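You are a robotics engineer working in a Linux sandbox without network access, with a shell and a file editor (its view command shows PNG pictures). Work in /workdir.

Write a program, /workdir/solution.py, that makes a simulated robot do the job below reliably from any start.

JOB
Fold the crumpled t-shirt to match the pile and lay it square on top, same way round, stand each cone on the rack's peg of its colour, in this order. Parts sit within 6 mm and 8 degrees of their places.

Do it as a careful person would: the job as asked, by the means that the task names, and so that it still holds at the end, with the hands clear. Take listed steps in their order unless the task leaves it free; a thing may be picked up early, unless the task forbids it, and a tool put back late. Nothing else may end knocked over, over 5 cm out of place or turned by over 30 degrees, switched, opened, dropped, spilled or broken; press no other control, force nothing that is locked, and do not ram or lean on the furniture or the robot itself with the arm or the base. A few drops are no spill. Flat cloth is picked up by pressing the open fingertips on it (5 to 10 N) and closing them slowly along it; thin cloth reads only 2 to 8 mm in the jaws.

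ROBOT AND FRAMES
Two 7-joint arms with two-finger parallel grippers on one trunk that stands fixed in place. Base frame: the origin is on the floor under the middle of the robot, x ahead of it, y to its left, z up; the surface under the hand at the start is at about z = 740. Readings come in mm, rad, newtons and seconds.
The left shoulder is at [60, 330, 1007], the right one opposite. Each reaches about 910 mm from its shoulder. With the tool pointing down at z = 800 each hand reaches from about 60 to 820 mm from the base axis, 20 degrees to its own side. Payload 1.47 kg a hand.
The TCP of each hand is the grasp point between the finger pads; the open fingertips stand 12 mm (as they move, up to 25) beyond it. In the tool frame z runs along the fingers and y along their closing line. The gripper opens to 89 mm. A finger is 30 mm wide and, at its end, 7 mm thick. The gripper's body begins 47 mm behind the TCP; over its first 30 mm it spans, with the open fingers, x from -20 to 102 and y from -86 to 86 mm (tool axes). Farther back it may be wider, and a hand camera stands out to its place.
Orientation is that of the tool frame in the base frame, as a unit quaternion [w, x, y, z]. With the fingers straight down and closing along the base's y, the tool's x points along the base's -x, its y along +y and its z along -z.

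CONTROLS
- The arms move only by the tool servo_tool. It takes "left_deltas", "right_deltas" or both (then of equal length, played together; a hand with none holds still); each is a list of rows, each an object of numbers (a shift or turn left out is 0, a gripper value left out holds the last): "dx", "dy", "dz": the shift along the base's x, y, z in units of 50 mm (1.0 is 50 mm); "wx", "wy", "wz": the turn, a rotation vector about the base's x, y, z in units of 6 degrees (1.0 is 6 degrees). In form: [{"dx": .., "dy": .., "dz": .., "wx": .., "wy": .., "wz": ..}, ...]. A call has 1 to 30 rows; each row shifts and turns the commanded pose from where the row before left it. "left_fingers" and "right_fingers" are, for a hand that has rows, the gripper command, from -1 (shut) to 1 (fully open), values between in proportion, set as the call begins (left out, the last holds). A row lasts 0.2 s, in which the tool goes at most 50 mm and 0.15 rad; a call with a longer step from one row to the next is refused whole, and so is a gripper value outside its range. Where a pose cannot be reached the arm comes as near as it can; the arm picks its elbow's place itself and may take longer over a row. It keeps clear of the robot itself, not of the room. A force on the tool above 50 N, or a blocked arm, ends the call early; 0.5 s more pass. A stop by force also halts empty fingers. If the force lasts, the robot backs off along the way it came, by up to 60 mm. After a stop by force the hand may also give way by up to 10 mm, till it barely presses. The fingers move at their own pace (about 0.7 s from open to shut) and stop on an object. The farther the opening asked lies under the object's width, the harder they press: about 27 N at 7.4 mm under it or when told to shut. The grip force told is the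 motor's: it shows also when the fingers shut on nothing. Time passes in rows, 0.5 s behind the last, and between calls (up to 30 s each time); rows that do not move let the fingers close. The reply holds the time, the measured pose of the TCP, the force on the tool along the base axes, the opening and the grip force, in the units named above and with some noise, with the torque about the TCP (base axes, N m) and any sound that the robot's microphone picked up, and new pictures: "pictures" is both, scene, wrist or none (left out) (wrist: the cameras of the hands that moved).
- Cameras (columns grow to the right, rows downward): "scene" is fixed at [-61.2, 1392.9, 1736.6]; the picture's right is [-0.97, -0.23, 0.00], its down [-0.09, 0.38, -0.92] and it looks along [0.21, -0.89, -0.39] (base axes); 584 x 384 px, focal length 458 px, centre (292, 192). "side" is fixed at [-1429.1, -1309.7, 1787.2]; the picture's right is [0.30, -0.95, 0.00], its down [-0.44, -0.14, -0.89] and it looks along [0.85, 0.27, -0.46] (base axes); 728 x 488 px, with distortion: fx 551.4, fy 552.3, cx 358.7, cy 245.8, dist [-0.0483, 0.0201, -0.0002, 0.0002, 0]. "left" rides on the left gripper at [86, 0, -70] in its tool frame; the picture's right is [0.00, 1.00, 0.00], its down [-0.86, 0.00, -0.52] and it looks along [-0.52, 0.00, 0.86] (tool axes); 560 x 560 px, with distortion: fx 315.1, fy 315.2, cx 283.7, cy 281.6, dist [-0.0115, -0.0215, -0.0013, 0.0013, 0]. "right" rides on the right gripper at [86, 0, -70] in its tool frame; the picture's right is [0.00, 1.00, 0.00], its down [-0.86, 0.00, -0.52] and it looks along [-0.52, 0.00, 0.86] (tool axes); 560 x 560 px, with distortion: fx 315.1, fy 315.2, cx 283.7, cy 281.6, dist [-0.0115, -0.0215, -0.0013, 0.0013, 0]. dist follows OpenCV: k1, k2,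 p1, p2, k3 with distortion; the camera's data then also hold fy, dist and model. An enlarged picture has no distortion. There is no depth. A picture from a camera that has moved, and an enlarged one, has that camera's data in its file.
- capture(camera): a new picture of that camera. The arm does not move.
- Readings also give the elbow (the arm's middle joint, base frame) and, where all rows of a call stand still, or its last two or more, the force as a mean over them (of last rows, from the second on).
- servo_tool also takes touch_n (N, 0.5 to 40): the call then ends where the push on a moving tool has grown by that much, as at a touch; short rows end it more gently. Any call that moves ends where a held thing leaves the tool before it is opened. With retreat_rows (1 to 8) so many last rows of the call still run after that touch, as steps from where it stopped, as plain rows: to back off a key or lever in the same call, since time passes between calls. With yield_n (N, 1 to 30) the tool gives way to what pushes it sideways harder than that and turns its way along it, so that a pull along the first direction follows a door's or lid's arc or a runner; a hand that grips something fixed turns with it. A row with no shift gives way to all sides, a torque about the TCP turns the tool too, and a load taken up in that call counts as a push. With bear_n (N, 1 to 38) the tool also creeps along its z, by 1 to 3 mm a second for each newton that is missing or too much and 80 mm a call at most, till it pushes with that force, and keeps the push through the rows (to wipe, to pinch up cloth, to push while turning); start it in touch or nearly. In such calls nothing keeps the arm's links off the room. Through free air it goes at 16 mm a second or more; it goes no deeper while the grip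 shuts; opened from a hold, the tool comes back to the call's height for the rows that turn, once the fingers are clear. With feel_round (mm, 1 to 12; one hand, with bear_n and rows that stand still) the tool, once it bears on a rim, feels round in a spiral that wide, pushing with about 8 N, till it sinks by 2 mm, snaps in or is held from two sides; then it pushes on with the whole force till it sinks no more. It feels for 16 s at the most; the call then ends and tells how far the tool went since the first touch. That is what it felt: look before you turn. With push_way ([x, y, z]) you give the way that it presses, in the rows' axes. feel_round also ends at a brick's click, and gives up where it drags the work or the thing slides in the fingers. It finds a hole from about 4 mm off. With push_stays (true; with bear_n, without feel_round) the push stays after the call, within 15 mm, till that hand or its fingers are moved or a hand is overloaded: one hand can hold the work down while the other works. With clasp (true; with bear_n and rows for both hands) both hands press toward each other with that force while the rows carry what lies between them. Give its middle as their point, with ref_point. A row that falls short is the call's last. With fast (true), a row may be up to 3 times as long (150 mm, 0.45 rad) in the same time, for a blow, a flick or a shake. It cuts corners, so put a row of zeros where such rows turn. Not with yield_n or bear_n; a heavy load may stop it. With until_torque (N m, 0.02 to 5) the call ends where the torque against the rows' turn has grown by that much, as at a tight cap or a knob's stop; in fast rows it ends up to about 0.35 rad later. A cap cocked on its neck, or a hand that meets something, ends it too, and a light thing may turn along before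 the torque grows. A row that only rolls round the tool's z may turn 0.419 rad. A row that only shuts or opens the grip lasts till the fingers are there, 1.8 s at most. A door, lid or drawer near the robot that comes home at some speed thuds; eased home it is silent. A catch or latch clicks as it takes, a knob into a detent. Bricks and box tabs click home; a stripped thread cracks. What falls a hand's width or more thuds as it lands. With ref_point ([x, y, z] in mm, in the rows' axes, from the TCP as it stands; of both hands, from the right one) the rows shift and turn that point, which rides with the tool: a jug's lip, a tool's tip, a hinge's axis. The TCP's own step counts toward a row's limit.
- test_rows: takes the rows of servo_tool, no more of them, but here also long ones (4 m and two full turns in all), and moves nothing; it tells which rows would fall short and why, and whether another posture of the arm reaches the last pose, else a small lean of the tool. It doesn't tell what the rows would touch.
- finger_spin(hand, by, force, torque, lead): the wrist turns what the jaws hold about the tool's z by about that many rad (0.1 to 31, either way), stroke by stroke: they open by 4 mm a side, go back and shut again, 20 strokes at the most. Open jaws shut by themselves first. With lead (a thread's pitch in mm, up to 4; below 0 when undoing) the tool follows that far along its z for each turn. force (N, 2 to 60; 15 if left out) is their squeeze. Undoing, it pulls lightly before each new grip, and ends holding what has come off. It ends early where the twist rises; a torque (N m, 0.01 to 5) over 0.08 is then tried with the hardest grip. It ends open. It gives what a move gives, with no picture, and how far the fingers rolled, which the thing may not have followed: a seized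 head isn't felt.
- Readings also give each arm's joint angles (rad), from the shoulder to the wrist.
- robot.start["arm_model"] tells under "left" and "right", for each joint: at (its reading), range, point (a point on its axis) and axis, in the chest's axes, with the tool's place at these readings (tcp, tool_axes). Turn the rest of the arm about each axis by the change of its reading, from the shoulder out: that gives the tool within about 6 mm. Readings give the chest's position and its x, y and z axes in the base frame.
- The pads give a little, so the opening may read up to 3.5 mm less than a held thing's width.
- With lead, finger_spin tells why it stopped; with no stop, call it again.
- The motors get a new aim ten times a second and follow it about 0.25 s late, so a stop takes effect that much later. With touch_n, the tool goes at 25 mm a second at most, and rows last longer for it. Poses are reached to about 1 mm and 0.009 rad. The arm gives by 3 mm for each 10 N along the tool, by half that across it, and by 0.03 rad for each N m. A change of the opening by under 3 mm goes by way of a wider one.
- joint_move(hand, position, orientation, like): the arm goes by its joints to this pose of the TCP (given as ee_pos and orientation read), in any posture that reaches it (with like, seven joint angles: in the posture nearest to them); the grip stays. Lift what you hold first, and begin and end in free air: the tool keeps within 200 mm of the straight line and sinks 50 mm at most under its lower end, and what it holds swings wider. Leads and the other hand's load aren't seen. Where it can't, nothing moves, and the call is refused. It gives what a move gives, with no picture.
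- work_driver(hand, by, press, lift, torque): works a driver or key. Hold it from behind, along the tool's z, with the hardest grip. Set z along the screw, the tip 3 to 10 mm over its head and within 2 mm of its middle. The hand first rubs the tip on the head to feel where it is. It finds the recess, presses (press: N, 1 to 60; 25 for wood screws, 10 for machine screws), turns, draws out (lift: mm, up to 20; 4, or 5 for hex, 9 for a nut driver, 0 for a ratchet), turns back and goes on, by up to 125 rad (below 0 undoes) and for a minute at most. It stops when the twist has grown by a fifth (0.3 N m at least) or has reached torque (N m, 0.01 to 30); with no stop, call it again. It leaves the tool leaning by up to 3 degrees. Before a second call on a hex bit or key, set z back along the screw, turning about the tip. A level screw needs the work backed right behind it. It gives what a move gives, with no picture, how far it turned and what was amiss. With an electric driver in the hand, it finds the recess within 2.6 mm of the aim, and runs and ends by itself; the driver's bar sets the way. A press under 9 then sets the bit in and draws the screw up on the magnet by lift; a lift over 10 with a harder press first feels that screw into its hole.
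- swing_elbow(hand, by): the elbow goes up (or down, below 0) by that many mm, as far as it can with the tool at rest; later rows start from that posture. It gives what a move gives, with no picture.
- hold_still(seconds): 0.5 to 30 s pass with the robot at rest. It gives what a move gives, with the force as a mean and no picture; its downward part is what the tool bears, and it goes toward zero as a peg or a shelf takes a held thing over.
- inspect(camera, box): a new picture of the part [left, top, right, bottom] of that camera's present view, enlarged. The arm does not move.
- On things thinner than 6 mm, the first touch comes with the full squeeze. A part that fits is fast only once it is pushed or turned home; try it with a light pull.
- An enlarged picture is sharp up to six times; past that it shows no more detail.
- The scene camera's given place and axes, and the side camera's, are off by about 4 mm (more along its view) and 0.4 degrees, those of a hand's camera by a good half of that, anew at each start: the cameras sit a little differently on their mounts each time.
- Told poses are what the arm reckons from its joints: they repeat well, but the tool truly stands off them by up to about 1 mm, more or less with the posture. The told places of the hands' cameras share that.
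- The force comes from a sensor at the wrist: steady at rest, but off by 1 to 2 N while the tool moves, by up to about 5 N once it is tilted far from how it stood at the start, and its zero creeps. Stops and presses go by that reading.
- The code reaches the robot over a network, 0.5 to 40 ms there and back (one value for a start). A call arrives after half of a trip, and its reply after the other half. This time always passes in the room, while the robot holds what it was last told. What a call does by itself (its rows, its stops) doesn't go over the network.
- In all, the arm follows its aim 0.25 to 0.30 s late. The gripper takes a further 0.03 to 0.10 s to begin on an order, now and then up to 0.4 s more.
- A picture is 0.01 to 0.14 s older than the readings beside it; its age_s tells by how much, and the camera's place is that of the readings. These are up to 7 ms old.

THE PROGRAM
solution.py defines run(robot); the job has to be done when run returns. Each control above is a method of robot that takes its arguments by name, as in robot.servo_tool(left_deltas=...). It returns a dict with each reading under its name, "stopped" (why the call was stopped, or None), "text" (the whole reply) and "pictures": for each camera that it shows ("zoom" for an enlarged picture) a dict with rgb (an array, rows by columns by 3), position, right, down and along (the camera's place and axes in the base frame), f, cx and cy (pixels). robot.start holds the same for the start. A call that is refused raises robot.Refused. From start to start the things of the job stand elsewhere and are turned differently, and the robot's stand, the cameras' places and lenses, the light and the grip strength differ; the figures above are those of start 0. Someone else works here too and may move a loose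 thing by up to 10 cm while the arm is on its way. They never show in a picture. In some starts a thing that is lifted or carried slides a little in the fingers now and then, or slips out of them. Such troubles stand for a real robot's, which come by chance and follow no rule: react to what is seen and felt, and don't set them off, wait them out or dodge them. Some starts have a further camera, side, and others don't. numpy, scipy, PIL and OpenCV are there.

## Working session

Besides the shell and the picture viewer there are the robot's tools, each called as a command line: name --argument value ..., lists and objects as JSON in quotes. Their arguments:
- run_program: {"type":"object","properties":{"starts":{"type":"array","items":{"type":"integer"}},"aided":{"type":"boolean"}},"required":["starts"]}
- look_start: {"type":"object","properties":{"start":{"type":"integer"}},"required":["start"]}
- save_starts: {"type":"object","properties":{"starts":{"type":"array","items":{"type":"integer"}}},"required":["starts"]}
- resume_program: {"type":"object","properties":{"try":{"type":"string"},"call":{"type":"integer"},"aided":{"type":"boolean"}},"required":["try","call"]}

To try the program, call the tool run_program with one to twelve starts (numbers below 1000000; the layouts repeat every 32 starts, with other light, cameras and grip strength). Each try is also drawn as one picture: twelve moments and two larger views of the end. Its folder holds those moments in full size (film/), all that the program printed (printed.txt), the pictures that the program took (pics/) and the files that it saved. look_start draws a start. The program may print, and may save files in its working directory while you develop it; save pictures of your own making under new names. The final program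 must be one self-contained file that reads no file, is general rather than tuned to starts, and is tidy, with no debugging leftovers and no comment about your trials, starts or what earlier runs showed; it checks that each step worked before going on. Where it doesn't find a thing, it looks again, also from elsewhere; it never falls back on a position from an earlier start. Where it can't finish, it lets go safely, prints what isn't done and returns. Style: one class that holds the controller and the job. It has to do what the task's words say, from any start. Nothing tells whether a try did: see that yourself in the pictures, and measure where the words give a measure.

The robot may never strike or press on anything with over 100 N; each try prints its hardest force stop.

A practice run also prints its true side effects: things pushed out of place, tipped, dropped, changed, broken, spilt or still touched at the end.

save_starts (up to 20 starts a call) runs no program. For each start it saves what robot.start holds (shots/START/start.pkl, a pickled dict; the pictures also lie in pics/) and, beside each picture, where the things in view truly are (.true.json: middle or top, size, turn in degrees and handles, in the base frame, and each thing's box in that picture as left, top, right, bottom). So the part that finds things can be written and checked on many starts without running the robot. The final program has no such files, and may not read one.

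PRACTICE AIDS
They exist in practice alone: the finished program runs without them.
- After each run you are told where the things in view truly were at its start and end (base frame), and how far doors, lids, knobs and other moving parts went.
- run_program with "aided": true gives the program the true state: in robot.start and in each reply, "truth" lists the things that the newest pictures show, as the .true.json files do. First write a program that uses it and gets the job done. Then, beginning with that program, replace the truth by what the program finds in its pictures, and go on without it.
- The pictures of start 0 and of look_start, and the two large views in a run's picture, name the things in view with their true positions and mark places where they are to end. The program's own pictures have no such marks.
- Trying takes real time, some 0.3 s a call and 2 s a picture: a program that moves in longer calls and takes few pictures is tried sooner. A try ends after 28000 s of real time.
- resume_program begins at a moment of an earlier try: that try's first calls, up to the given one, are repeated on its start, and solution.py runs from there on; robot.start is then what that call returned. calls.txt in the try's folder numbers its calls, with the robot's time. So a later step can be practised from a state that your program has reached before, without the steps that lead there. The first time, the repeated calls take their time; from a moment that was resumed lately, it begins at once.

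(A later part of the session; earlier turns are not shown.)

```bash
cd /workdir && cat src/30_cloth_vision.py
```

```text
    # ---- seeing cloth ----

    @staticmethod
    def teal(rgb):
        red, green, blue = cv2.split(cv2.GaussianBlur(rgb.astype(np.float32), (0, 0), 0.9))
        cool = (green + blue) / 2
        return ((cool - red) / (cool + red + 10) > 0.17) & (abs(green - blue) < 0.3 * cool + 3) & (cool > 22)

    @staticmethod
    def yellow(rgb):
        red, green, blue = cv2.split(cv2.GaussianBlur(rgb.astype(np.float32), (0, 0), 0.9))
        return (blue < 0.45 * green) & (green > 0.6 * red) & (green < 1.05 * red) & (red > 60)

    @staticmethod
    def blobs(mask, least):
        """The connected parts of a mask with their holes filled, the largest first."""
        count, labels, stats, _ = cv2.connectedComponentsWithStats(mask.astype(np.uint8), connectivity=4)
        order = 1 + np.argsort(-stats[1:, cv2.CC_STAT_AREA])
        return [ndimage.binary_fill_holes(labels == k) for k in order if stats[k, cv2.CC_STAT_AREA] >= least]

    @staticmethod
    def corners(outline, reach=11, least=0.6):
        """The indices at which an outline, one point a millimetre and anticlockwise, turns sharply outward."""
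        before = outline - np.roll(outline, reach, 0)
        after = np.roll(outline, -reach, 0) - outline
        turn = np.arctan2(before[:, 0] * after[:, 1] - before[:, 1] * after[:, 0], (before * after).sum(1))
        turn = ndimage.gaussian_filter1d(turn, 1.0, mode="wrap")
        return np.flatnonzero((turn > least) & (turn == ndimage.maximum_filter1d(turn, 2 * reach + 1, mode="wrap")))

    @staticmethod
    def outline(mask, origin):
        """The outline of a top view's mask in the base frame, one point a millimetre and anticlockwise."""
        contours = cv2.findContours(mask.astype(np.uint8), cv2.RETR_EXTERNAL, cv2.CHAIN_APPROX_NONE)[0]
        points = max(contours, key=cv2.contourArea)[:, 0, ::-1].astype(np.float32)
        if cv2.contourArea(points, True) < 0:
            points = points[::-1]
        points = ndimage.gaussian_filter1d(points.astype(float), 1.0, axis=0, mode="wrap")
        return resampled(points, 1.0) + origin

    def straight_sides(self, outline, shortest, longest, bow=0.07, sharp=0.6):
        """The pairs of corners, in anticlockwise order, that a straight stretch of such a length joins."""
        found = []
        for a, b in itertools.permutations(self.corners(outline, least=sharp), 2):
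            length = np.linalg.norm(outline[b] - outline[a])
            stretch = np.roll(outline, -a, 0)[:(b - a) % len(outline)] - outline[a]
            if shortest < length < longest and len(stretch) < 1.15 * length:
                if abs(stretch @ across(unit(outline[b] - outline[a]))).max() < bow * length:
                    found.append((outline[a], outline[b]))
        return found

    def pile_in(self, picture, near):
        """The middle of the pile's top shirt and the way its collar points, or None."""
        top = self.top_view(picture, near, 420, PILE_TOP)
        printed = self.yellow(top)
        for blob in self.blobs(self.teal(top) | printed, 20000):
            if (blob & printed).sum() > 900:
                points = self.outline(blob, near - 420)
                centre, size, angle = cv2.minAreaRect(points.astype(np.float32))
                way = heading(math.radians(angle + (90 if size[0] < size[1] else 0)))
                motif = np.argwhere(blob & printed).mean(0) + near - 420
                if abs(sorted(size) - PILE_SIZE[::-1]).max() < 60:
                    return np.array(centre), way * np.sign((centre - motif) @ way)
        return None

    def front_edge(self, picture, y):
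        """The x of the table's front edge beside the line through this y."""
        middle = np.array([picture["position"][0] - 150.0, y])
        grey = self.top_view(picture, middle, 250, TABLE).astype(float).sum(2)
        rows = np.median(grey[:, 210:290], axis=1)
        rise = np.log(rows[6:330] + 30) - np.log(rows[:324] + 30)
        return middle[0] - 249 + np.flatnonzero(rise >= min(0.22, rise.max())).max()

    def pile_box(self, margin):
        centre, way = self.pile
        half = PILE_SIZE / 2 + margin
        return np.array([[*(centre + a * half[0] * way + b * half[1] * across(way)), z]
                         for a in (-1, 1) for b in (-1, 1) for z in (TABLE + 8, PILE_TOP)])

    def shirt_in(self, picture, z=TABLE + 3):
        """The outline of the loose shirt on the table, or None."""
        rgb = picture["rgb"].copy()
        hull = cv2.convexHull(self.project(picture, self.pile_box(10.0)).clip(-3000, 3000).astype(np.int32))
        cv2.fillConvexPoly(rgb, hull, (0, 0, 0))
        middle = np.array([self.edge + 380.0, picture["position"][1]])
        top = self.top_view({**picture, "rgb": rgb}, middle, 480, z)
        found = self.blobs(self.teal(top), 9000)
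        return self.outline(found[0], middle - 480) if found else None

    def stack_in(self, picture):
        """The outline of the pile with the folded shirt on it."""
        top = self.top_view(picture, self.pile[0].round(), 260, PILE_TOP + 14)
        found = self.blobs(self.teal(top) | self.yellow(top), 20000)
        if not found:
            raise Trouble("the pile is nowhere to be seen")
        return self.outline(found[0], self.pile[0].round() - 260)

    def find_shirt(self, near=None, z=TABLE + 3):
        """The outline of the loose shirt, seen from about above it; it is looked for elsewhere if need be."""
        spots = [[self.edge + 280.0, self.lane] if near is None else near]
        spots += [[self.edge + 380.0, self.pile[0][1] - aside] for aside in (300, 0, 600)]
        for spot in np.array(spots):
            outline = self.shirt_in(self.look_at(spot), z)
            if outline is not None and np.linalg.norm(centre_of(outline) - spot) > 130:
                outline = self.shirt_in(self.look_at(centre_of(outline)), z)
            if outline is not None:
                self.shirt = centre_of(outline)
                return outline
        raise Trouble("the shirt is nowhere to be seen")

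    def print_on(self, outline, z):
        """The middle of the shirt's print, if the last picture shows most of it inside an outline."""
        origin = centre_of(outline).round() - 280
        inside = cv2.fillPoly(np.zeros((560, 560), np.uint8), [(outline - origin)[:, ::-1].astype(np.int32)], 1) > 0
        spots = np.argwhere(inside & self.yellow(self.top_view(self.picture, origin + 280, 280, z)))
        return spots.mean(0) + origin if len(spots) > 900 else None

    @staticmethod
    def fit_shirt(outline, frame, reach):
        """Lays the flat body's pattern, down to a reach from the collar, on an outline: its frame and its misfit."""
        pattern = resampled(SHIRT, 4.0)
        pattern = pattern[(pattern[:, 0] <= reach) & (abs(pattern[:, 1]) < 158) & (abs(pattern[:, 0] - 190) > 25)]
        tree = spatial.cKDTree(outline)

        def gaps(guess):
            way = heading(guess[2] / 200)
            return tree.query(guess[:2] + pattern @ np.array([way, across(way)]))[0]

        guess = np.array([*frame[0], bearing(frame[1]) * 200])
        for scale in (20.0, 4.0):
            guess = optimize.minimize(lambda g: np.log1p((gaps(g) / scale) ** 2).sum(), guess, method="Nelder-Mead",
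                                      options={"initial_simplex": guess + np.vstack([np.zeros(3), np.eye(3) * scale]),
                                               "xatol": 0.3, "fatol": 0.3}).x
        return (guess[:2], heading(guess[2] / 200)), gaps(guess).max()

    def hem_in(self, outline):
        """The corners of the hem, if it lies open, for the left and the right hand; else None."""
        for a, b in sorted(self.straight_sides(outline, 275, 325), key=lambda side: side[0][0] + side[1][0]):
            edges = self.edges_at(outline, ((a + b) / 2, across(unit(b - a))), [50.0, 100.0, 200.0])
            if abs(abs(edges[:2]) - SHIRT_WIDTH / 2).max() < 29 and np.ptp(edges[2]) > 200:
                return left_first(a, b)
        return None

    def ends_of(self, outline):
        """The left and the right one of two corners that lie far apart, the sleeves if they show; else None."""
        corners = outline[self.corners(outline)]
        pairs = [left_first(a, b) for a, b in itertools.combinations(corners, 2) if np.linalg.norm(a - b) > 350]
        if not pairs:
            return None
        left, right = max(pairs, key=lambda pair: np.linalg.norm(pair[0] - pair[1]) + 0.15 * (pair[0][0] + pair[1][0] + pair[0][1] - pair[1][1]))
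        nearest, below = min(corners, key=FIRST), min(left[0], right[0]) - 140
        opening = any(a[0] < below for a, _ in self.straight_sides(outline, 70, 118, 0.13, 0.95))
        pointed = np.ptp(self.edges_at(outline, (outline.max(0), heading(math.pi)), [260.0])) < 130
        if nearest[0] < below and (opening or pointed):
            # What trails behind the two ends is not the hem, so they are a sleeve and a corner of the hem.
            return left_first(nearest, max(left, right, key=lambda end: np.linalg.norm(end - nearest)))
        return left, min(corners[np.linalg.norm(corners - right, axis=1) < 85], key=lambda corner: corner[0] + 0.3 * corner[1])

    @staticmethod
    def in_frame(frame, points, side=1.0):
        """Points measured from a frame's origin: along its way, and across it toward a side."""
        return (points - frame[0]) @ np.array([frame[1], across(frame[1]) * side]).T

    @staticmethod
    def from_frame(frame, point, side=1.0):
        return frame[0] + frame[1] * point[0] + across(frame[1]) * side * point[1]

    def edges_at(self, outline, frame, places):
        """Where an outline's right and left edges are at these places along a frame."""
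        flat = self.in_frame(frame, outline)
        cuts = [flat[abs(flat[:, 0] - place) < 4][:, 1] for place in places]
        return np.array([(cut.min(), cut.max()) if len(cut) else (0.0, 0.0) for cut in cuts])

    def strip_frame(self, outline):
        """The frame of the shirt with its sides folded in, from the collar down its middle."""
        frame, places = (centre_of(outline), heading(0.0)), np.arange(60.0, 361.0, 30.0)
        for _ in range(2):
            frame = self.from_frame(frame, (np.percentile(self.in_frame(frame, outline)[:, 0], 1), 0.0)), frame[1]
            slope, offset = np.polyfit(places, self.edges_at(outline, frame, places).mean(1), 1)
            frame = self.from_frame(frame, (0.0, offset)), heading(bearing(frame[1]) + slope)
        return frame

    def pack_frame(self, outline):
        """The middle of the folded shirt, taken between its sides and from its fold, and its way."""
        frame = centre_of(outline), heading(0.0)
        for _ in range(3):
            ends = np.percentile(self.in_frame(frame, outline)[:, 0], [2, 93])
            places = np.linspace(ends[0] + 25, ends[1] - 45, 8)
            middles = self.edges_at(outline, frame, places).mean(1)
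            slope, offset = np.polyfit(places, middles, 1)
            middle = ends[0] + PACK_SIZE[0] / 2 - 4
            frame = self.from_frame(frame, (middle, offset + slope * middle)), heading(bearing(frame[1]) + slope)
        return frame
```

```bash
cd /workdir && cat src/50_cone_vision.py; cat build.sh dev/ed.py
```

```text
    # ---- seeing the rack and the cones ----

    @staticmethod
    def tints(rgb):
        """For each colour of the cones, where a picture or a list of pixels shows it."""
        red, green, blue = np.moveaxis(np.log(rgb.astype(np.float32) + 8), -1, 0)
        warm, cool = red - green, blue - green
        return {"red": (warm > 0.7) & (cool > -0.45),
                "yellow": (cool < -0.75) & (warm > -0.1) & (warm < 0.6),
                "green": (warm < -0.3) & (cool < -0.2),
                "blue": (cool > 0.25) & (warm < -0.05),
                "white": (abs(warm - 0.04) < 0.2) & (abs(cool + 0.06) < 0.24) & (green > 3.9)}

    @staticmethod
    def slopes(picture, blur):
        """How hue and brightness change along a picture's rows and columns."""
        red, green, blue = cv2.split(np.log(cv2.GaussianBlur(picture["rgb"].astype(np.float32), (0, 0), blur) + 12))
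        shades = np.dstack([red - green, blue - green, 0.5 * green])
        return [cv2.Sobel(shades, cv2.CV_32F, *order) * blur / 8 for order in ((1, 0), (0, 1))]

    @staticmethod
    def sample(image, pixels):
        pixels = np.asarray(pixels, np.float32).reshape(1, -1, 2)
        return cv2.remap(image, pixels[..., 0], pixels[..., 1], cv2.INTER_LINEAR)[0]

    def sharpness(self, slopes, loop):
        """How well a closed line of pixels follows edges in a picture, from 0 to 1."""
        along = np.roll(loop, -1, 0) - np.roll(loop, 1, 0)
        along /= np.linalg.norm(along, axis=1, keepdims=True) + 1e-6
        step = np.linalg.norm(self.sample(slopes[0], loop) * along[:, 1:] - self.sample(slopes[1], loop) * along[:, :1], axis=1)
        return np.mean(step / (step + 0.06))

    def settle(self, pictures, loops, guess, stages):
        """Shifts a model till its lines, which loops gives for a picture and a guess, follow the pictures' edges."""
        guess = np.array(guess, float)
        for blur, step in stages:
            slopes = [self.slopes(picture, blur) for picture in pictures]

            def misfit(trial):
                return -np.mean([self.sharpness(own, loop) for picture, own in zip(pictures, slopes) for loop in loops(picture, trial)])

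            best = optimize.minimize(misfit, guess, method="Nelder-Mead", options={
                "initial_simplex": guess + np.vstack([np.zeros(len(guess)), np.eye(len(guess)) * step]), "xatol": 0.1, "fatol": 1e-3})
            guess = best.x
        return guess, -best.fun

    def pegs(self, rack):
        """Where the pegs of a rack stand; a rack is its x, its y and a hundred times its turn."""
        return {colour: self.from_frame((rack[:2], heading(rack[2] / 100)), place) for colour, place in PEGS.items()}

    def rack_gap(self, points):
        """How far points are from the rack's board."""
        flat = self.in_frame((self.rack[:2], heading(self.rack[2] / 100)), points)
        return np.linalg.norm(np.maximum(abs(flat) - RACK_SIZE / 2, 0.0), axis=-1)

    def rack_in(self, picture, near):
        """The rack that a picture shows, or None."""
        top = self.top_view(picture, near, 390, RACK_TOP, 3.0)
        red, green, blue = np.moveaxis(np.log(top + 8.0), -1, 0)
        wood = (red - green > 0.25) & (red - green < 0.8) & (blue - green < -0.05) & (blue - green > -0.6)
        shares = {colour: ndimage.uniform_filter(mask.astype(np.float32), 13) for colour, mask in self.tints(top).items()}
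        parts = [(shares[colour], place) for colour, place in PEGS.items()]
        parts += [(ndimage.uniform_filter(wood.astype(np.float32), 9), (end, -34.0)) for end in (-84.0, 84.0)]
        best = (4.2, None)
        for angle in np.arange(0.0, 2 * math.pi, 0.07):
            score = sum(np.roll(share, -np.round(self.from_frame((0.0, heading(angle)), place) / 3).astype(int), (0, 1)) for share, place in parts)
            if score.max() > best[0]:
                best = (score.max(), [*(np.array(np.unravel_index(score.argmax(), score.shape)) * 3.0 + near - 390), angle * 100])
        return best[1] and self.settle([picture], self.disc_loops, best[1], ((2.5, 4.0), (1.2, 1.0)))[0]

    def disc_loops(self, picture, rack):
        return [self.project(picture, np.c_[peg + 26.0 * CIRCLE, np.full(len(CIRCLE), RACK_TOP)]) for peg in self.pegs(rack).values()]

    def cone_loop(self, picture, colour, base, axis):
        """The outline of a cone's thread in a picture."""
        first = unit(np.cross(axis, [0.6, 0.8, 0.0] if axis[2] > 0.7 else UP))
        ring = CIRCLE @ np.array([first, np.cross(axis, first)]) * CONE_RADIUS[colour]
        points = np.vstack([base + axis * height + ring * share for height, share in ((4, 0.92), (9, 1.0), (72, 0.72), (77, 0.6))])
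        hull = cv2.convexHull(self.project(picture, points).astype(np.float32))[:, 0]
        return resampled(hull, cv2.arcLength(hull, True) / 59.5)

    def holes_in(self, picture, near, half=400):
        """The pixels of round dark holes in pale rings, as the tops of standing cones show them."""
        z = TABLE + CONE_HEIGHT + 2
        top = cv2.GaussianBlur(np.log(self.top_view(picture, near, half, z).mean(2).astype(np.float32) + 8), (0, 0), 0.6)
        shifts = [[np.roll(top, np.round(way * radius).astype(int), (0, 1)) for radius in (4.0, 8.0, 9.5)] for way in CIRCLE[::2]]
        rises = np.sort([np.maximum(inner, outer) - np.maximum(dark, top) for dark, inner, outer in shifts], axis=0)
        score = cv2.GaussianBlur(rises[1:8].mean(0), (0, 0), 1.0)
        found = []
        for peak in np.argwhere((score > 0.9) & (score == ndimage.maximum_filter(score, 21))):
            if peak.min() > 12 and peak.max() < 2 * half - 12:
                patch = top[peak[0] - 11:peak[0] + 12, peak[1] - 11:peak[1] + 12]
                labels = ndimage.label(patch < top[tuple(peak)] + np.median(rises[:, peak[0], peak[1]]) * 0.6)[0]
                hole = np.argwhere((labels == labels[11, 11]) & (np.hypot(*np.mgrid[-11:12, -11:12]) < 10.5))
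                spreads = np.linalg.eigvalsh(np.cov(hole.T)) if len(hole) > 30 else (0.0, 1.0)
                if spreads[0] > 0.5 * spreads[1]:
                    found.append(self.project(picture, [*(hole.mean(0) + peak - 11 + near - half), z]))
        return found

    def thread_under(self, picture, top):
        """The colour of the thread under the top of a standing cone."""
        toward = bearing(picture["position"] - top)
        points = [top + [*heading(toward + turn) * radius, -depth] for depth, radius in ((14, 14.0), (24, 15.0), (34, 16.0))
                  for turn in np.arange(-0.9, 0.91, 0.15)]
        red, green, blue = np.log(self.sample(picture["rgb"], self.project(picture, points)) + 8.0).T
        hue = np.median([red - green, blue - green], axis=1)
        return min(THREAD_HUE, key=lambda colour: np.linalg.norm(hue - THREAD_HUE[colour]))

    def fit_standing(self, pictures, colour, top):
        """The cone of this colour that stands or leans under a top."""
        def cone(lean, score=0.0):
            axis = unit([*lean, CONE_HEIGHT])
            return Cone(colour, top - axis * CONE_HEIGHT, axis, score)

        def loops(picture, lean):
            return [self.cone_loop(picture, *cone(lean)[:3])]

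        slopes = [self.slopes(picture, 1.5) for picture in pictures]
        leans = [np.zeros(2), *(CIRCLE[::4] * 19)]
        scores = [np.mean([self.sharpness(own, loops(picture, lean)[0]) for picture, own in zip(pictures, slopes)]) for lean in leans]
        lean, score = self.settle(pictures, loops, leans[np.argmax(scores)], ((1.2, 3.0),))
        return cone(lean, score) if 8 < np.linalg.norm(lean) < 30 and score > 1.12 * scores[0] else cone(leans[0], scores[0])

    def fit_lying(self, pictures, colour, middle, angle):
        """The cone of this colour that lies near a point with its axis along about this line."""
        def cone(guess, score=0.0):
            return lying_cone(colour, guess[:2], guess[2] / 40, score)

        def loops(picture, guess):
            return [self.cone_loop(picture, *cone(guess)[:3])]

        fits = [cone(*self.settle(pictures, loops, [*middle, (angle + turn) * 40], ((2.0, 4.0), (1.0, 1.5)))) for turn in (0.0, math.pi)]
        return max(fits, key=lambda fit: fit.score)

    def tops_in(self, picture, near, floor=TABLE + 2):
        """The colour and the top of each cone that a picture shows standing on a floor of this height."""
        tops = [self.on_plane(picture, pixel, floor + CONE_HEIGHT) for pixel in self.holes_in(picture, near)]
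        return [(self.thread_under(picture, top), top) for top in tops if top[0] > self.edge - 25]

    @staticmethod
    def shades(top):
        """How much pinker, warmer and brighter than the table a top view is."""
        red, green, blue = cv2.split(np.log(cv2.GaussianBlur(top.astype(np.float32), (0, 0), 0.7) + 8))
        shades = np.array([red + blue - 2 * green, red - blue, green])
        table = (green > np.percentile(green, 80) - 0.4) & (abs(red - blue) < 0.45)
        return shades - np.median(shades[:, table], axis=1)[:, None, None]

    def lying_in(self, picture, near, colour):
        top = self.top_view(picture, near, 400, TABLE + 17, 2.5)
        pink, warm, bright = self.shades(top)
        mask = (pink > 0.03) & (abs(warm) < 0.15) & (bright > -0.25) if colour == "white" else self.tints(top)[colour]
        x, y = np.mgrid[-18:19, -18:19] * 2.5
        angles, bars = np.arange(0.0, math.pi, 0.175), []
        for angle in angles:
            along, aside = x * math.cos(angle) + y * math.sin(angle), y * math.cos(angle) - x * math.sin(angle)
            strips = [(abs(along) < 32) & (abs(aside - at) < half) for at, half in ((0, 9), (25, 4), (-25, 4))]
            inside, *flanks = [cv2.filter2D(mask.astype(np.float32), -1, strip / strip.sum()) for strip in strips]
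            bars.append(inside - np.maximum(*flanks))
        best = cv2.GaussianBlur(np.max(bars, axis=0), (0, 0), 1.5)
        peaks = np.argwhere((best > 0.55) & (best == ndimage.maximum_filter(best, 15)))
        spots = [(peak * 2.5 + near - 400, angles[np.argmax(bars, axis=0)[tuple(peak)]]) for peak in peaks]
        fits = [self.fit_lying([picture], colour, *spot) for spot in spots if spot[0][0] > self.edge - 15]
        return [cone for cone in fits if cone.score > (0.33 if colour == "white" else 0.58)]

    def aim_of(self, picture):
        return self.on_plane(picture, np.array([picture["cx"], picture["cy"]]), TABLE)[:2].round()

    def cones_in(self, picture, colours):
        """The cones of these colours that a picture shows."""
        near = self.aim_of(picture)
        tops, found = self.tops_in(picture, near), {}
        for colour in colours:
            choices = [self.fit_standing([picture], colour, top) for seen, top in tops if seen == colour]
            choices = choices or self.lying_in(picture, near, colour)
            if choices:
                found[colour] = max(choices, key=lambda cone: cone.score)
        return found
#!/bin/bash
# usage: build.sh exp/tail.py   (development build)  |  build.sh final
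cd /workdir
if [ "$1" = final ]; then cat src/*.py > solution.py; else cat src/[0-8]*.py exp/dbg.py "$@" > solution.py; fi
python3 -m py_compile solution.py && echo built; date
def sub(path, old, new):
    s=open(path).read(); assert s.count(old)==1, (path, old, s.count(old)); open(path,'w').write(s.replace(old,new))
def cut(path, start, end, new):
    s=open(path).read(); a=s.index(start); b=s.index(end,a) if end else len(s); open(path,'w').write(s[:a]+new+s[b:])
B,M,V,C,W,K,J='src/10_base.py','src/20_cam.py','src/30_cloth_vision.py','src/40_cloth.py','src/50_cone_vision.py','src/60_cones.py','src/70_job.py'
```

```bash
cd /workdir && cat src/60_cones.py; cat exp/common.py exp/e16.py exp/v17.py
```

```text
    # ---- looking for the rack and the cones ----

    def corrected(self, picture, error=None):
        error = self.camera_error if error is None else error
        return {**picture, "position": picture["position"] + error @ np.array([picture["right"], picture["down"], picture["along"]])}

    def snap(self):
        return self.corrected(self.call("capture", camera="right")["pictures"]["right"])

    @staticmethod
    def view_pose(point, yaw, distance, slope=0.55):
        """The right hand's pose whose camera has a point at this distance, so far off the line of the fingers."""
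        outward = unit(point[:2] - SHOULDER["right"][:2])
        for lean in np.arange(0.0, 0.9, 0.05):
            pose = np.array([*point, yaw, *outward * lean])
            pose[:3] -= tool_axes(pose) @ (CAMERA_MOUNT + distance * np.array([-math.sin(slope), 0.0, math.cos(slope)]))
            if stretch_of("right", pose) < 630.0:
                break
        return pose

    def view(self, point, yaw, distance, slope=0.55):
        self.travel({"right": self.view_pose(point, yaw, distance, slope)}, fingers={"right": FULL_OPEN}, rest=1)
        return self.snap()

    def overviews(self):
        """Pictures of the right part of the table, one after the other from different places."""
        middle = self.pile[0][1] - 770
        for x, y in ((130, 0), (130, 220), (130, -220), (360, 0), (130, 480), (400, 300), (400, -250)):
            yield self.corrected(self.look_at(np.array([self.edge + x, middle + y]), hand="right", lean=0.5))

    def find_rack(self):
        for picture in self.overviews():
            self.rack = self.rack_in(picture, self.aim_of(picture))
            if self.rack is not None:
                return picture
        raise Trouble("the rack is nowhere to be seen")

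    def calibrate(self):
        """Finds how the right hand's camera sits on its mount, from views of the rack from three sides."""
        point = np.array([*self.rack[:2], RACK_TOP])
        yaw = free_yaw("right", point)
        pictures = [self.view(point, yaw + turn, 280.0, slope) for turn, slope in ((-1.45, 0.55), (0.0, 0.1), (1.45, 0.55))]
        racks = [self.rack_in(picture, point[:2].round()) for picture in pictures]
        if any(rack is None or np.linalg.norm(rack[:2] - racks[0][:2]) > 16 for rack in racks):
            return False
        best = self.settle(pictures, lambda picture, guess: self.disc_loops(self.corrected(picture, guess[3:]), guess[:3]),
                           [*np.mean(racks, axis=0)[:2], racks[1][2], 0.0, 0.0, 0.0], ((2.5, 2.0), (1.2, 1.0), (1.0, 0.5)))[0]
        self.rack, self.camera_error = best[:3], self.camera_error + best[3:]
        return True

    def find_cones(self, colours):
        """Looks from one place after another for the cones of these colours; tells which it has not seen."""
        missing = set(colours)
        for picture in self.overviews():
            seen = self.cones_in(picture, missing)
            self.cones.update(seen)
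            missing -= set(seen)
            if not missing:
                break
        return missing

    def close_look(self, colour, yaw):
        """A near picture of a cone, which is looked for anew if it is not where it was seen last."""
        for turn in (0.0, 0.6, -0.6, 0.0):
            picture = self.view(middle_of(self.cones[colour]), yaw + turn, 270.0)
            seen = self.cones_in(picture, [colour]).get(colour)
            if seen is not None:
                self.cones[colour] = seen
                if np.linalg.norm(self.project(picture, middle_of(seen)) - 280) < 110:
                    return picture
            elif turn and self.find_cones([colour]):
                break
        raise Trouble("the %s cone can't be made out" % colour)

    def measured(self, cone, pictures):
        """The cone as two pictures show it together, or None if they don't agree."""
        if cone.axis[2] < 0.7:
            fit = self.fit_lying(pictures[:1], cone.colour, middle_of(cone)[:2], bearing(cone.axis))
            later = self.sharpness(self.slopes(pictures[1], 3.0), self.cone_loop(pictures[1], *fit[:3]))
            return fit if later > 0.5 * fit.score else None
        top = cone.base + cone.axis * CONE_HEIGHT
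        flats = []
        for picture in pictures:
            rays = [self.rays(picture, pixel) for pixel in self.holes_in(picture, top[:2].round(), 60)]
            if not rays:
                return None
            ray = max(rays, key=lambda ray: ray @ unit(top - picture["position"]))
            flats.append(np.eye(3) - np.outer(ray, ray))
        crossing = np.linalg.solve(sum(flats), sum(flat @ picture["position"] for flat, picture in zip(flats, pictures)))
        if np.linalg.norm(flats[0] @ (crossing - pictures[0]["position"])) > 3 or not -7 < crossing[2] - TABLE - CONE_HEIGHT < 23:
            return None
        return self.fit_standing(pictures, cone.colour, crossing)

    # ---- handling the cones ----

    def awkwardness(self, pose, colour):
        """What speaks against a pose: other cones and pegs in the way, the robot's own body, a failed try."""
        axes = tool_axes(pose)
        fingers = [pose[:3] + axes @ [x, side * y, z] for x in (-10, 10) for side in (1, -1) for y, z in ((33, 15), (45, -20))]
        hand = [pose[:3] + axes @ [x, y, z] for x in (-12, 25, 60, 95) for y in (-62, -30, 0, 30, 62) for z in (-55, -85)]
        others = [cone.base + cone.axis * height for cone in self.cones.values() if cone.colour != colour for height in (10, 30, 50, 68)]
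        others += [self.peg_base(other) + UP * 18 for other in PEGS if other != colour]
        cost = max(0.0, 40.0 - spatial.distance.cdist(fingers + hand, others).min())
        cost += 20.0 * max(0.0, abs(pose[3] - free_yaw("right", pose)) - 2.4)
        cost += 0.5 * max(0.0, 240.0 - np.linalg.norm((pose[:3] + axes @ CAMERA_MOUNT)[:2]))
        cost += 0.2 * max(0.0, 370.0 - np.linalg.norm((pose[:3] - axes[:, 2] * 247.0)[:2])) * np.linalg.norm(pose[4:])
        cost += 40.0 * sum(np.linalg.norm((pose - failed) * POSE_SCALE) < 40 for failed in self.blocked)
        return cost + 1000.0 * (max(stretch_of("right", pose), stretch_of("right", shifted(pose, dz=125))) > 634.0)

    def standing_hold(self, cone, tilt):
        """How awkward the best pose for holding a standing cone is, and that pose."""
        poses = [holding(cone.base, cone.axis, np.array([*heading(angle), 0.0]), tilt) for angle in np.arange(-3.0, 3.01, 0.15)]
        return min(((self.awkwardness(pose, cone.colour) + 2 * abs(pose[3] + math.pi), pose) for pose in poses), key=FIRST)

    def hold_for(self, cone, goal):
        """How awkward it is to take a cone that is to stand at a goal, the pose for it and its tilt."""
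        if cone.axis[2] < 0.7:
            poses = {tilt: holding(cone.base, cone.axis, -UP * np.sign(tilt), tilt) for tilt in (LYING_TILT, math.pi / 2, -math.pi / 2)}
            return min(((self.awkwardness(pose, cone.colour) + 4 * (tilt != LYING_TILT), pose, tilt) for tilt, pose in poses.items()), key=FIRST)
        for tilt in (0.0, 0.12, 0.24, 0.36, 0.48):
            cost, pose = self.standing_hold(cone, tilt)
            if cost + self.standing_hold(cone._replace(base=goal, axis=UP), tilt)[0] < 1000:
                break
        return cost, pose, tilt

    def lower(self, pose, speed=25.0):
        """Moves the right hand gently to a pose and tells how far short of it a touch has stopped it."""
        self.move({"right": pose}, speed, touch_n=5)
        return np.linalg.norm(self.pose("right")[:3] - pose[:3])

    def reach(self, pose, speed=240.0, **options):
        """Takes the right hand to a pose high in the air, in another posture of the arm if need be."""
        if not self.move({"right": pose}, speed, **options)["stopped"] and np.linalg.norm((self.pose("right") - pose) * POSE_SCALE) > 8:
            self.unwind("right", pose)

    def carry_cone(self, colour, high, low=None):
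        """Carries a cone to a high pose, then down to a low one, and checks that it is still held."""
        self.reach(high, 200.0)
        if low is not None and self.opening("right") > 16:
            self.move({"right": low}, 200.0)
        if self.opening("right") < 16:
            self.cones[colour] = Cone(colour, np.array([*self.tip("right")[:2], TABLE]), UP, 0.0)
            raise Trouble("the %s cone got away" % colour)

    def take_cone(self, colour, goal):
        """Takes a cone up and tells the tilt at which it is held."""
        for turn in (1.2, -1.0, 1.5):
            yaw = self.hold_for(self.cones[colour], goal)[1][3]
            first = self.close_look(colour, np.clip(yaw - math.copysign(1.0, yaw + math.pi) * turn, -math.pi - 1.6, -math.pi + 1.6))
            pose = self.hold_for(self.cones[colour], goal)[1]
            self.reach(shifted(pose, dz=100 if self.cones[colour].axis[2] > 0.7 else 135), 300.0, fingers={"right": CONE_OPEN}, rest=1)
            cone = self.measured(self.cones[colour], [first, self.snap()])
            if cone is not None:
                break
        else:
            raise Trouble("the %s cone can't be made out" % colour)
        self.cones[colour] = cone
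        _, pose, tilt = self.hold_for(cone, goal)
        above = shifted(pose, dz=85) if cone.axis[2] < 0.7 else shifted(pose, *cone.axis * 62)
        self.move({"right": [shifted(above, dz=self.pose("right")[2] - above[2]), above]})
        short = self.lower(pose)
        if short > 3:
            self.move({"right": shifted(self.pose("right"), dz=4 if short < 14 else 100)})
        if short >= 14:
            self.blocked.append(pose)
            raise Trouble("something is in the fingers' way at the %s cone" % colour)
        self.grip({"right": 44.0}, rows=2)
        self.grip({"right": 0.0})
        self.move({"right": shifted(self.pose("right"), dz=25)}, 100.0)
        self.carry_cone(colour, shifted(self.pose("right"), dz=110))
        return tilt

    def release(self, cone):
        """Lowers the held cone till it stands or lies, lets go and draws back."""
        self.lower(shifted(self.pose("right"), dz=-40), 12.0)
        self.move({"right": shifted(self.pose("right"), dz=1.5)})
        self.grip({"right": CONE_OPEN - 8}, rows=3)
        pose = backed(self.pose("right"), 60)
        self.move({"right": [pose, shifted(pose, dz=70)]}, 150.0)
        self.cones[cone.colour] = cone

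    def set_down(self, colour, spot, tilt):
        """Stands the held cone on a free spot of the table or, if it is held square across, lays it there."""
        cone, azimuth = Cone(colour, np.array([*spot, TABLE]), UP, 1.0), bearing(spot - SHOULDER["right"][:2])
        if abs(tilt) > LYING_TILT:
            cone = min((lying_cone(colour, spot, azimuth + turn) for turn in (1.0, 1.4, 1.8, 2.2, -1.0, -1.4, -1.8, -2.2)),
                       key=lambda cone: sum(self.awkwardness(holding(cone.base, cone.axis, -UP * np.sign(own), own), colour) for own in (tilt, LYING_TILT)))
            pose = holding(cone.base, cone.axis, -UP * np.sign(tilt), tilt)
        elif tilt == LYING_TILT:
            pose = holding(cone.base, UP, np.array([*heading(azimuth / 2), 0.0]), tilt)
        else:
            pose = self.standing_hold(cone, tilt)[1]
        self.carry_cone(colour, shifted(pose, dz=125), shifted(pose, dz=24))
        self.release(cone)

    def lane_spot(self, colour):
        """A spot in the empty lane where a cone can be stood up, with room behind it for the hand."""
        others = np.array([middle_of(cone)[:2] for cone in self.cones.values() if cone.colour != colour] + list(self.pegs(self.rack).values()))
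        spots = [np.array([max(self.edge + 200, x), self.far_lane + y]) for x in (540.0, 490.0) for y in (-90, -45, 0, 40)]
        return max(spots, key=lambda spot: min(170.0, spatial.distance.cdist([spot, spot - [150, 50]], others).min()) - 0.05 * abs(spot[1]))

    def parking_spot(self, picture, colour):
        """A free spot of the table to the right of the lane."""
        near = self.aim_of(picture) + [150.0, 0.0]
        pink, warm, bright = self.shades(self.top_view(picture, near, 420, TABLE, 4.0))
        free = ndimage.binary_closing((abs(pink) < 0.07) & (abs(warm) < 0.16) & (bright > -0.6))
        spots = np.moveaxis(np.indices(free.shape), 0, -1) * 4.0 + near - 420
        room = np.minimum(4.0 * ndimage.distance_transform_edt(free), self.rack_gap(spots) - 10)
        for cone in self.cones.values():
            room = np.minimum(room, np.linalg.norm(spots - middle_of(cone)[:2], axis=-1) - (25 if cone.axis[2] > 0.7 else 45))
        allowed = ((spots[..., 0] > self.edge + 60) & (spots[..., 1] < self.lane - 345)
                   & (abs(np.linalg.norm(spots - SHOULDER["right"][:2], axis=-1) - 440) < 200))
        worth = np.minimum(room, 65.0) - 0.03 * np.linalg.norm(spots - self.cones[colour].base[:2], axis=-1) - 1000.0 * ~allowed
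        return spots[np.unravel_index(worth.argmax(), worth.shape)]

    def take_upright(self, colour, goal):
        """Takes a cone so that it hangs plumb; one that lay or leant is first stood up in the lane."""
        for _ in range(4):
            tilt = self.take_cone(colour, goal)
            if self.cones[colour].axis[2] > 0.999:
                return tilt
            self.set_down(colour, self.lane_spot(colour), tilt)
        raise Trouble("the %s cone won't stand" % colour)

    def peg_base(self, colour):
        return np.array([*self.pegs(self.rack)[colour], RACK_TOP])

    def stand_on_peg(self, colour):
        tilt = self.take_upright(colour, self.peg_base(colour))
        middle = np.array([*self.rack[:2], RACK_TOP])
        self.carry_cone(colour, self.view_pose(middle, free_yaw("right", middle), 310.0, 0.1))
        rack = self.rack_in(self.snap(), middle[:2].round())
        if rack is None:
            self.set_down(colour, self.lane_spot(colour), tilt)
            self.find_rack()
            raise Trouble("the rack has moved")
        self.rack = rack
        cone = Cone(colour, self.peg_base(colour), UP, 1.0)
        pose = self.standing_hold(cone, tilt)[1]
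        self.carry_cone(colour, shifted(pose, dz=115), shifted(pose, dz=PEG_HEIGHT + 15))
        if self.lower(shifted(pose, dz=PEG_HEIGHT - 12), 12.0) > 4:
            self.grip({"right": 0.0}, rows=2, bear_n=8, feel_round=7, push_way=[0, 0, -1])
        here = self.pose("right")
        if here[2] > pose[2] + 12 and self.lower(shifted(here, dz=pose[2] + 10 - here[2])) > 14:
            self.carry_cone(colour, shifted(self.pose("right"), dz=90))
            self.set_down(colour, self.lane_spot(colour), tilt)
            raise Trouble("the %s cone missed its peg" % colour)
        self.release(cone)

    def racked(self):
        """The colours of the cones that are seen standing on their pegs."""
        done = set()
        for turn in (0.0, 0.9, -0.9):
            middle = np.array([*self.rack[:2], RACK_TOP + 40])
            picture = self.view(middle, free_yaw("right", middle) + turn, 320.0, 0.5)
            rack = self.rack_in(picture, middle[:2].round())
            self.rack = self.rack if rack is None else rack
            done |= {colour for colour, top in self.tops_in(picture, middle[:2].round(), RACK_TOP)
                     if np.linalg.norm(top[:2] - self.peg_base(colour)[:2]) < 9}
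            if len(done) == len(PEGS):
                break
        return done

    def work_through(self, colours, step):
        """Does a step for each of these cones, the handiest first; tells with which it didn't work."""
        waiting, failures = set(colours), collections.Counter()
        while waiting - {colour for colour in failures if failures[colour] > 3}:
            colour = min(sorted(waiting), key=lambda colour: 100 * failures[colour] + 6 * self.cones[colour].axis[2]
                         + self.hold_for(self.cones[colour], self.cones[colour].base)[0])
            try:
                step(colour)
                waiting.remove(colour)
            except Trouble as trouble:
                print("Trying again:", trouble)
                failures[colour] += 1
        return waiting

    def clear_lane(self):
        """Stands the cones that the shirt would sweep over out of its way."""
        def park(colour):
            spot = self.parking_spot(next(self.overviews()), colour)
            self.set_down(colour, spot, self.take_upright(colour, np.array([*spot, TABLE])))

        for _ in range(3):
            self.find_cones(PEGS)
            in_the_way = [colour for colour, cone in self.cones.items()
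                          if max(cone.base[1], (cone.base + cone.axis * CONE_HEIGHT)[1]) > self.lane - 310]
            if not in_the_way or self.work_through(in_the_way, park):
                break

    def rack_cones(self):
        """Stands every cone on its peg and tells the colours of those that are not there in the end."""
        waiting = set(PEGS)
        for _ in range(3):
            unseen = waiting - set(self.cones)
            unseen = unseen and self.find_cones(unseen)
            hopeless = unseen | self.work_through(waiting - unseen, self.stand_on_peg)
            waiting = set(PEGS) - self.racked()
            if waiting <= hopeless:
                break
        return waiting
import pickle
def save(j, name, pic=None, centre=None, marks=(), half=300, z=743):
    pic = pic or j.lastpic
    centre = np.round(centre if centre is not None else [j.edge + 270, j.lane])
    top = j.top_view(pic, centre, half, z).copy()
    for p in marks:
        cv2.circle(top, tuple((p - centre + half)[::-1].astype(int).tolist()), 1, (255, 0, 0))
    cv2.imwrite(name + '.png', top[::-1, ::-1, ::-1])
    t = truth(j)
    log('==', name, t and {k: t[k] for k in ('centre', 'lies_open', 'top_z')})
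_look = Job.look_at
def _look_dbg(self, *a, **k):
    self.lastpic = _look(self, *a, **k)
    return self.lastpic
Job.look_at = _look_dbg
def survey(j):
    T = list(j.state['truth'])
    j.edge = 200.0
    r = j.travel({'left': np.array([520, 350, 1190, math.pi, 0.27, 0]), 'right': np.array([520, -450, 1190, -math.pi, 0.27, 0])}, pictures='wrist')
    T += j.state['truth']
    first = r['pictures']['left']
    top = j.top_view(first, np.array([480., 350]), 420, PILE_TOP)
    spots = sorted([np.argwhere(b).mean(0) + [60, -70] for b in j.blobs(j.teal(top), 8000)], key=lambda p: p[0])
    pic = j.look_at(spots[0], hand='left')
    j.pile = j.pile_in(pic, spots[0])
    j.edge = j.front_edge(pic, j.pile[0][1] - 200)
    j.lane = j.pile_box(0)[:, 1].min() - 250
    rack = [t for t in T if 'rack' in t['name']][0]
    a = math.radians(rack['yaw']); ry = rack['centre'][1] + max(abs(math.sin(a)) * 62 + abs(math.cos(a)) * 102, abs(math.sin(a)) * 102 + abs(math.cos(a)) * 62)
    j.wide_lane = float(np.clip(ry + 270, j.lane + 30, j.lane + 85))
    j.far_lane = max(j.lane, ry + 200)
    log('pile', j.pile, 'edge', j.edge, 'lane', j.lane, j.wide_lane, j.far_lane)
    return first
_T = Trouble.__init__
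Trouble.__init__ = lambda self, m: (_T(self, m), log('== TROUBLE', m), print(m))[0]
STARTS = {0: [410, 373], 1: [360, 468], 2: [428, 299], 4: [421, 113], 10: [387, 447], 19: [368, 324], 20: [456, 241], 23: [464, 323], 6: [469, 159], 18: [469, 447], 21: [421, 486], 29: [515, 191]}
def side_view(j, name):
    j.travel({'left': reach_pose('left', [j.pile[0][0], j.pile[0][1] - 240, 860], 0.5 * math.pi, (0, 0.45))})
    cv2.imwrite(name + '.png', j.call('capture', camera='left')['pictures']['left']['rgb'][::-1, ::-1, ::-1][100:400, 130:430])
    log('==', name, truth(j))
def boxmarks(frame, u0, u1, half=94):
    return frame[0] + resampled(np.array([[u0, -half], [u0, half], [u1, half], [u1, -half]]), 10) @ np.array([frame[1], across(frame[1])])
N = [0]
def watch(name):
    inner = getattr(Job, name)
    def step(self):
        self.stage = name
        log('-- step', name, 't%.0f' % self.state['time'], dict(self.tries))
        return inner(self)
    step.__name__ = name
    setattr(Job, name, step)
for _n in ('unravel', 'spread', 'fold_sleeves', 'fold_up', 'stack', 'unstack'): watch(_n)
_find = Job.find_shirt
def _find_dbg(self, *a, **k):
    o = _find(self, *a, **k); N[0] += 1
    name = 's%02d_%s' % (N[0], self.stage)
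    if self.stage == 'stack':
        f = self.pack_frame(o); save(self, name, marks=boxmarks(f, -110, 110, 90), centre=f[0], half=170, z=754); log('size', np.ptp(self.in_frame(f, o), axis=0).round())
    elif self.stage == 'fold_up':
        f = self.strip_frame(o); save(self, name, marks=boxmarks(f, 0, 429, 90))
        log('strip', self.edges_at(o, f, np.arange(50, 420, 50)).round().T.tolist(), [self.hem_corner(o, f, s).round().tolist() for s in (1, -1)])
    else:
        save(self, name, centre=centre_of(o), marks=o[self.corners(o)])
    return o
Job.find_shirt = _find_dbg
_stack_in = Job.stack_in
def _stack_dbg(self, p):
    o = _stack_in(self, p); N[0] += 1
    save(self, 's%02d_pile' % N[0], centre=self.pile[0], half=170, z=PILE_TOP + 14, marks=boxmarks(self.pile, -110, 110, 90))
    f = self.in_frame(self.pile, o); log('onpile', f.min(0).round(), f.max(0).round())
    return o
Job.stack_in = _stack_dbg
_pat = Job.pat_sleeves
def _pat_dbg(self, frame):
    _pat(self, frame)
Job.pat_sleeves = _pat_dbg
_shirt = Job.fold_shirt
def _shirt_dbg(self):
    global V
    log('pile', self.pile, self.edge, self.lane, self.wide_lane, self.far_lane)
    var = int(np.argmin([np.linalg.norm(self.pile[0] - p) for p in STARTS.values()]))
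    V = variant(self, var); globals().update(V); log('variant', var, V)
    _shirt(self)
    log('shirt_done', self.shirt_done); side_view(self, 'z_side')
Job.fold_shirt = _shirt_dbg
def run(robot):
    Job(robot).do()
PATIENCE, ONE_FOLDING = 720.0, 300.0
def variant(j, var):
    return dict(NECK_HOLD=(52.0, 76.0)[var % 2])
class Flat(Exception): pass
_rack = Job.rack_cones
def _rack_dbg(self):
    if self.state['time'] > 690: return set()
    left = _rack(self)
    log('== cones', left, [(t['name'], t.get('centre')) for t in self.state.get('truth', []) if 'cone' in t['name']], self.pegs(self.rack))
    if self.shirt_done and self.state['time'] < 640:
        def flat(*a): raise Flat()
        self.fold_sleeve = flat
        step, t0 = self.unstack, self.state['time']
        log('== FORCED REDO')
        try:
            while step and self.state['time'] < min(t0 + 260, 790):
                self.tries[step.__name__] += 1
                if self.tries[step.__name__] > 7: step = self.unravel
                try: step = step()
                except Trouble: pass
            self.stage = 'last'; self.find_shirt()
        except Flat: log('== FLAT', self.state['time'] - t0)
        except Trouble: pass
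    return left
Job.rack_cones = _rack_dbg
```

```bash
cd /workdir && cp -r src /tmp/src_025 && cat /tmp/t5.py && python3 /tmp/t5.py 2>&1 | tail -70; cat dev/lib.py; cat /tmp/pre2.py; nproc
```

```text
exec(open('dev/lib.py').read())
rows=[]; keep={}
for run in sorted(glob.glob('runs/02[345]_*')):
    try: j,out,info=stages(run)
    except Exception as e: continue
    names=list(out); piles=[n for n in names if n.endswith('_pile')]
    if not piles: continue
    names=names[:names.index(piles[0])+1]
    last=lambda suffix:[n for n in names if n.endswith(suffix)][-1]
    try: fs,fu,st=last('fold_sleeves'),last('fold_up'),last('stack')
    except IndexError: print(run,names); continue
    fu1=names[names.index(fs)+1]
    o=j.shirt_in(out[fs]); f,mis=j.fit_shirt(o,(np.array([o[:,0].max()-SHIRT_LENGTH,centre_of(o)[1]]),heading(0.)),SHIRT_LENGTH)
    flat=j.in_frame(f,o)
    from scipy.spatial import cKDTree
    sh=[cKDTree(flat).query([44,s*143])[0] for s in (1,-1)]
    sl=[j.sleeve_end(o,f,s) for s in (1,-1)]
    e=j.edges_at(o,f,[230,260])
    o2=j.shirt_in(out[fu]); f2=j.strip_frame(o2); w=np.ptp(j.edges_at(o2,f2,[40,80,130,180,230,290,350,400]),axis=1)
    o3=j.shirt_in(out[st],TABLE+14); f3=j.pack_frame(o3); pk=np.ptp(j.in_frame(f3,o3),axis=0)
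    on=np.ptp(j.in_frame(j.pile,j.stack_in(out[piles[0]])),axis=0)
    keep[run]=dict(j=j,flat=out[fs],strip=out[fu],pack=out[st],pile=out[piles[0]],f=f,f2=f2,f3=f3,on=on)
    rows.append((on[1],'%s on %3.0f pack %3.0f | strip %s | mis %2.0f sh %2.0f %2.0f sleeve %3.0f,%3.0f %3.0f,%3.0f waist %s'%(run[5:8]+run[-4:],on[1],pk[1],w.round().astype(int).tolist(),mis,*sh,*sl[0],*sl[1],np.ptp(e,axis=1).round().astype(int).tolist())))
for _,r in sorted(rows): print(r)
pickle.dump({k:{a:b for a,b in v.items() if a!='j'}|{'pile_f':v['j'].pile} for k,v in keep.items()},open('/tmp/keep.pkl','wb'))
025t170 on 174 pack 171 | strip [170, 166, 160, 156, 155, 157, 155, 149] | mis 11 sh  2  1 sleeve 145,191 128,186 waist [316, 317]
025t164 on 176 pack 183 | strip [161, 160, 153, 149, 147, 149, 149, 137] | mis  8 sh  2  1 sleeve 141,171 118,163 waist [310, 310]
025t189 on 184 pack 176 | strip [154, 155, 151, 148, 147, 148, 158, 168] | mis  9 sh  6  4 sleeve 125,167 100,170 waist [315, 316]
023t101 on 188 pack 183 | strip [166, 166, 158, 156, 156, 167, 169, 161] | mis 13 sh  5  3 sleeve 133,181 132,196 waist [320, 321]
025t162 on 190 pack 185 | strip [162, 165, 162, 161, 165, 166, 167, 166] | mis 12 sh  1  3 sleeve 124,166 125,175 waist [317, 317]
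025t187 on 190 pack 173 | strip [164, 167, 165, 165, 169, 169, 163, 154] | mis  7 sh  3  0 sleeve 136,189 146,185 waist [310, 310]
023t126 on 191 pack 177 | strip [143, 150, 154, 160, 167, 176, 172, 159] | mis  8 sh  5  0 sleeve 139,177 117,177 waist [317, 317]
024t134 on 192 pack 176 | strip [172, 171, 168, 164, 162, 162, 158, 146] | mis 11 sh  4  2 sleeve 141,169 130,197 waist [317, 317]
025t179 on 192 pack 182 | strip [161, 171, 167, 164, 164, 167, 170, 166] | mis  8 sh  2  2 sleeve 145,192 129,181 waist [311, 312]
025t161 on 192 pack 178 | strip [165, 170, 167, 163, 163, 161, 162, 162] | mis  8 sh  0  3 sleeve 155,185 141,199 waist [320, 320]
023t108 on 194 pack 190 | strip [165, 174, 171, 173, 175, 179, 169, 146] | mis  9 sh  0  1 sleeve 123,185 126,175 waist [317, 317]
025t175 on 196 pack 180 | strip [164, 166, 160, 158, 156, 159, 156, 160] | mis  7 sh  1  2 sleeve 127,171 124,183 waist [315, 315]
023t107 on 200 pack 190 | strip [183, 179, 172, 164, 164, 165, 163, 153] | mis 12 sh  4  2 sleeve 160,184 144,189 waist [317, 318]
025t160 on 200 pack 180 | strip [169, 170, 163, 161, 159, 160, 160, 155] | mis  6 sh  1  1 sleeve 144,198 127,173 waist [311, 310]
023t124 on 201 pack 191 | strip [176, 174, 171, 167, 166, 166, 164, 155] | mis  6 sh  0  1 sleeve 143,188 123,171 waist [312, 311]
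023t105 on 202 pack 187 | strip [146, 152, 154, 163, 170, 177, 168, 150] | mis  7 sh  1  1 sleeve 152,186 141,182 waist [315, 313]
025t178 on 203 pack 194 | strip [166, 165, 163, 160, 157, 162, 162, 159] | mis 15 sh  1  2 sleeve 143,188 127,195 waist [321, 321]
023t118 on 204 pack 193 | strip [150, 159, 164, 168, 175, 180, 180, 173] | mis 10 sh 10  3 sleeve 126,165 142,186 waist [316, 317]
023t109 on 204 pack 195 | strip [149, 162, 164, 168, 175, 181, 173, 152] | mis 10 sh  3  1 sleeve 132,165 126,172 waist [315, 314]
023t110 on 212 pack 184 | strip [164, 169, 167, 168, 172, 169, 159, 148] | mis 14 sh  2  1 sleeve 129,177 125,173 waist [318, 318]
025t181 on 222 pack 197 | strip [171, 170, 162, 159, 156, 161, 168, 159] | mis 11 sh  1  5 sleeve 163,188 115,211 waist [318, 317]
025t180 on 228 pack 205 | strip [178, 177, 183, 184, 187, 189, 184, 165] | mis 16 sh  8  1 sleeve 112,206 131,176 waist [318, 319]
024t149 on 231 pack 197 | strip [182, 181, 178, 178, 179, 178, 167, 152] | mis 17 sh  8  1 sleeve 110,194 124,200 waist [323, 323]
import glob,pickle,json,cv2,numpy as np,math,sys
sys.path.insert(0,'/workdir/dev')
exec(compile(''.join(open(f).read() for f in sorted(glob.glob('/workdir/src/[0-8]*.py'))),'src','exec'))
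J=Job.__new__(Job)
def load(path):
    d=json.load(open(path+'.json')); d['rgb']=cv2.imread(path+'.png')[...,::-1].copy()
    for k in ('position','right','down','along'): d[k]=np.array(d[k],float)
    return d
def show(ims,cols,size=None,name='v'):
    if size: ims=[cv2.resize(i,(size,size*i.shape[0]//i.shape[1]),interpolation=cv2.INTER_AREA if size<i.shape[1] else cv2.INTER_CUBIC) for i in ims]
    ims=list(ims)+[np.zeros_like(ims[0])]*(-len(ims)%cols)
    cv2.imwrite(f'/workdir/dev/{name}.jpg',np.vstack([np.hstack(ims[i:i+cols]) for i in range(0,len(ims),cols)])[...,::-1],[1,92])
import re,os
def stages(run):
    """{stage name: picture}, pile, edge, logged values"""
    files=sorted(f[:-5] for f in glob.glob(run+'/pics/*.json') if not os.path.basename(f).startswith('000') and 'true' not in f)
    k=-1; out={}; info={}
    for l in open(run+'/log.txt'):
        if re.match(r'#\d+ ca0',l): k+=1
        elif l.startswith('== ') and not l.startswith('== TROUBLE'):
            n=l.split()[1]; out[n]=load(files[k]); info[n]=l
            if n=='g_pack': out['pile_before']=load(files[k-1])
        elif l.startswith(('pile ','frame ','pack ')):
            info[l.split()[0]]=[float(x) for x in re.findall(r'-?\d+\.?\d*(?:e-?\d+)?',l)]
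    j=Job.__new__(Job); p=info['pile']; j.pile=(np.array(p[:2]),np.array(p[2:4])); j.edge,j.lane=p[4:6]
    return j,out,info
def sv(self):
    self.pile=(np.array([457.,350]),np.array([1.,0])); self.edge=300.; self.lane=2.; self.wide_lane=30.; self.far_lane=2.; self.shirt=np.array([753.,407])
    self.diagonal = np.array([[self.edge + 400, self.far_lane + 150], [self.edge + 85, self.lane - 150]]); self.rack=np.array([700,-400,0.])
Job.survey=sv; Job.clear_lane=lambda s:None; _rack=lambda s:set()
2
```

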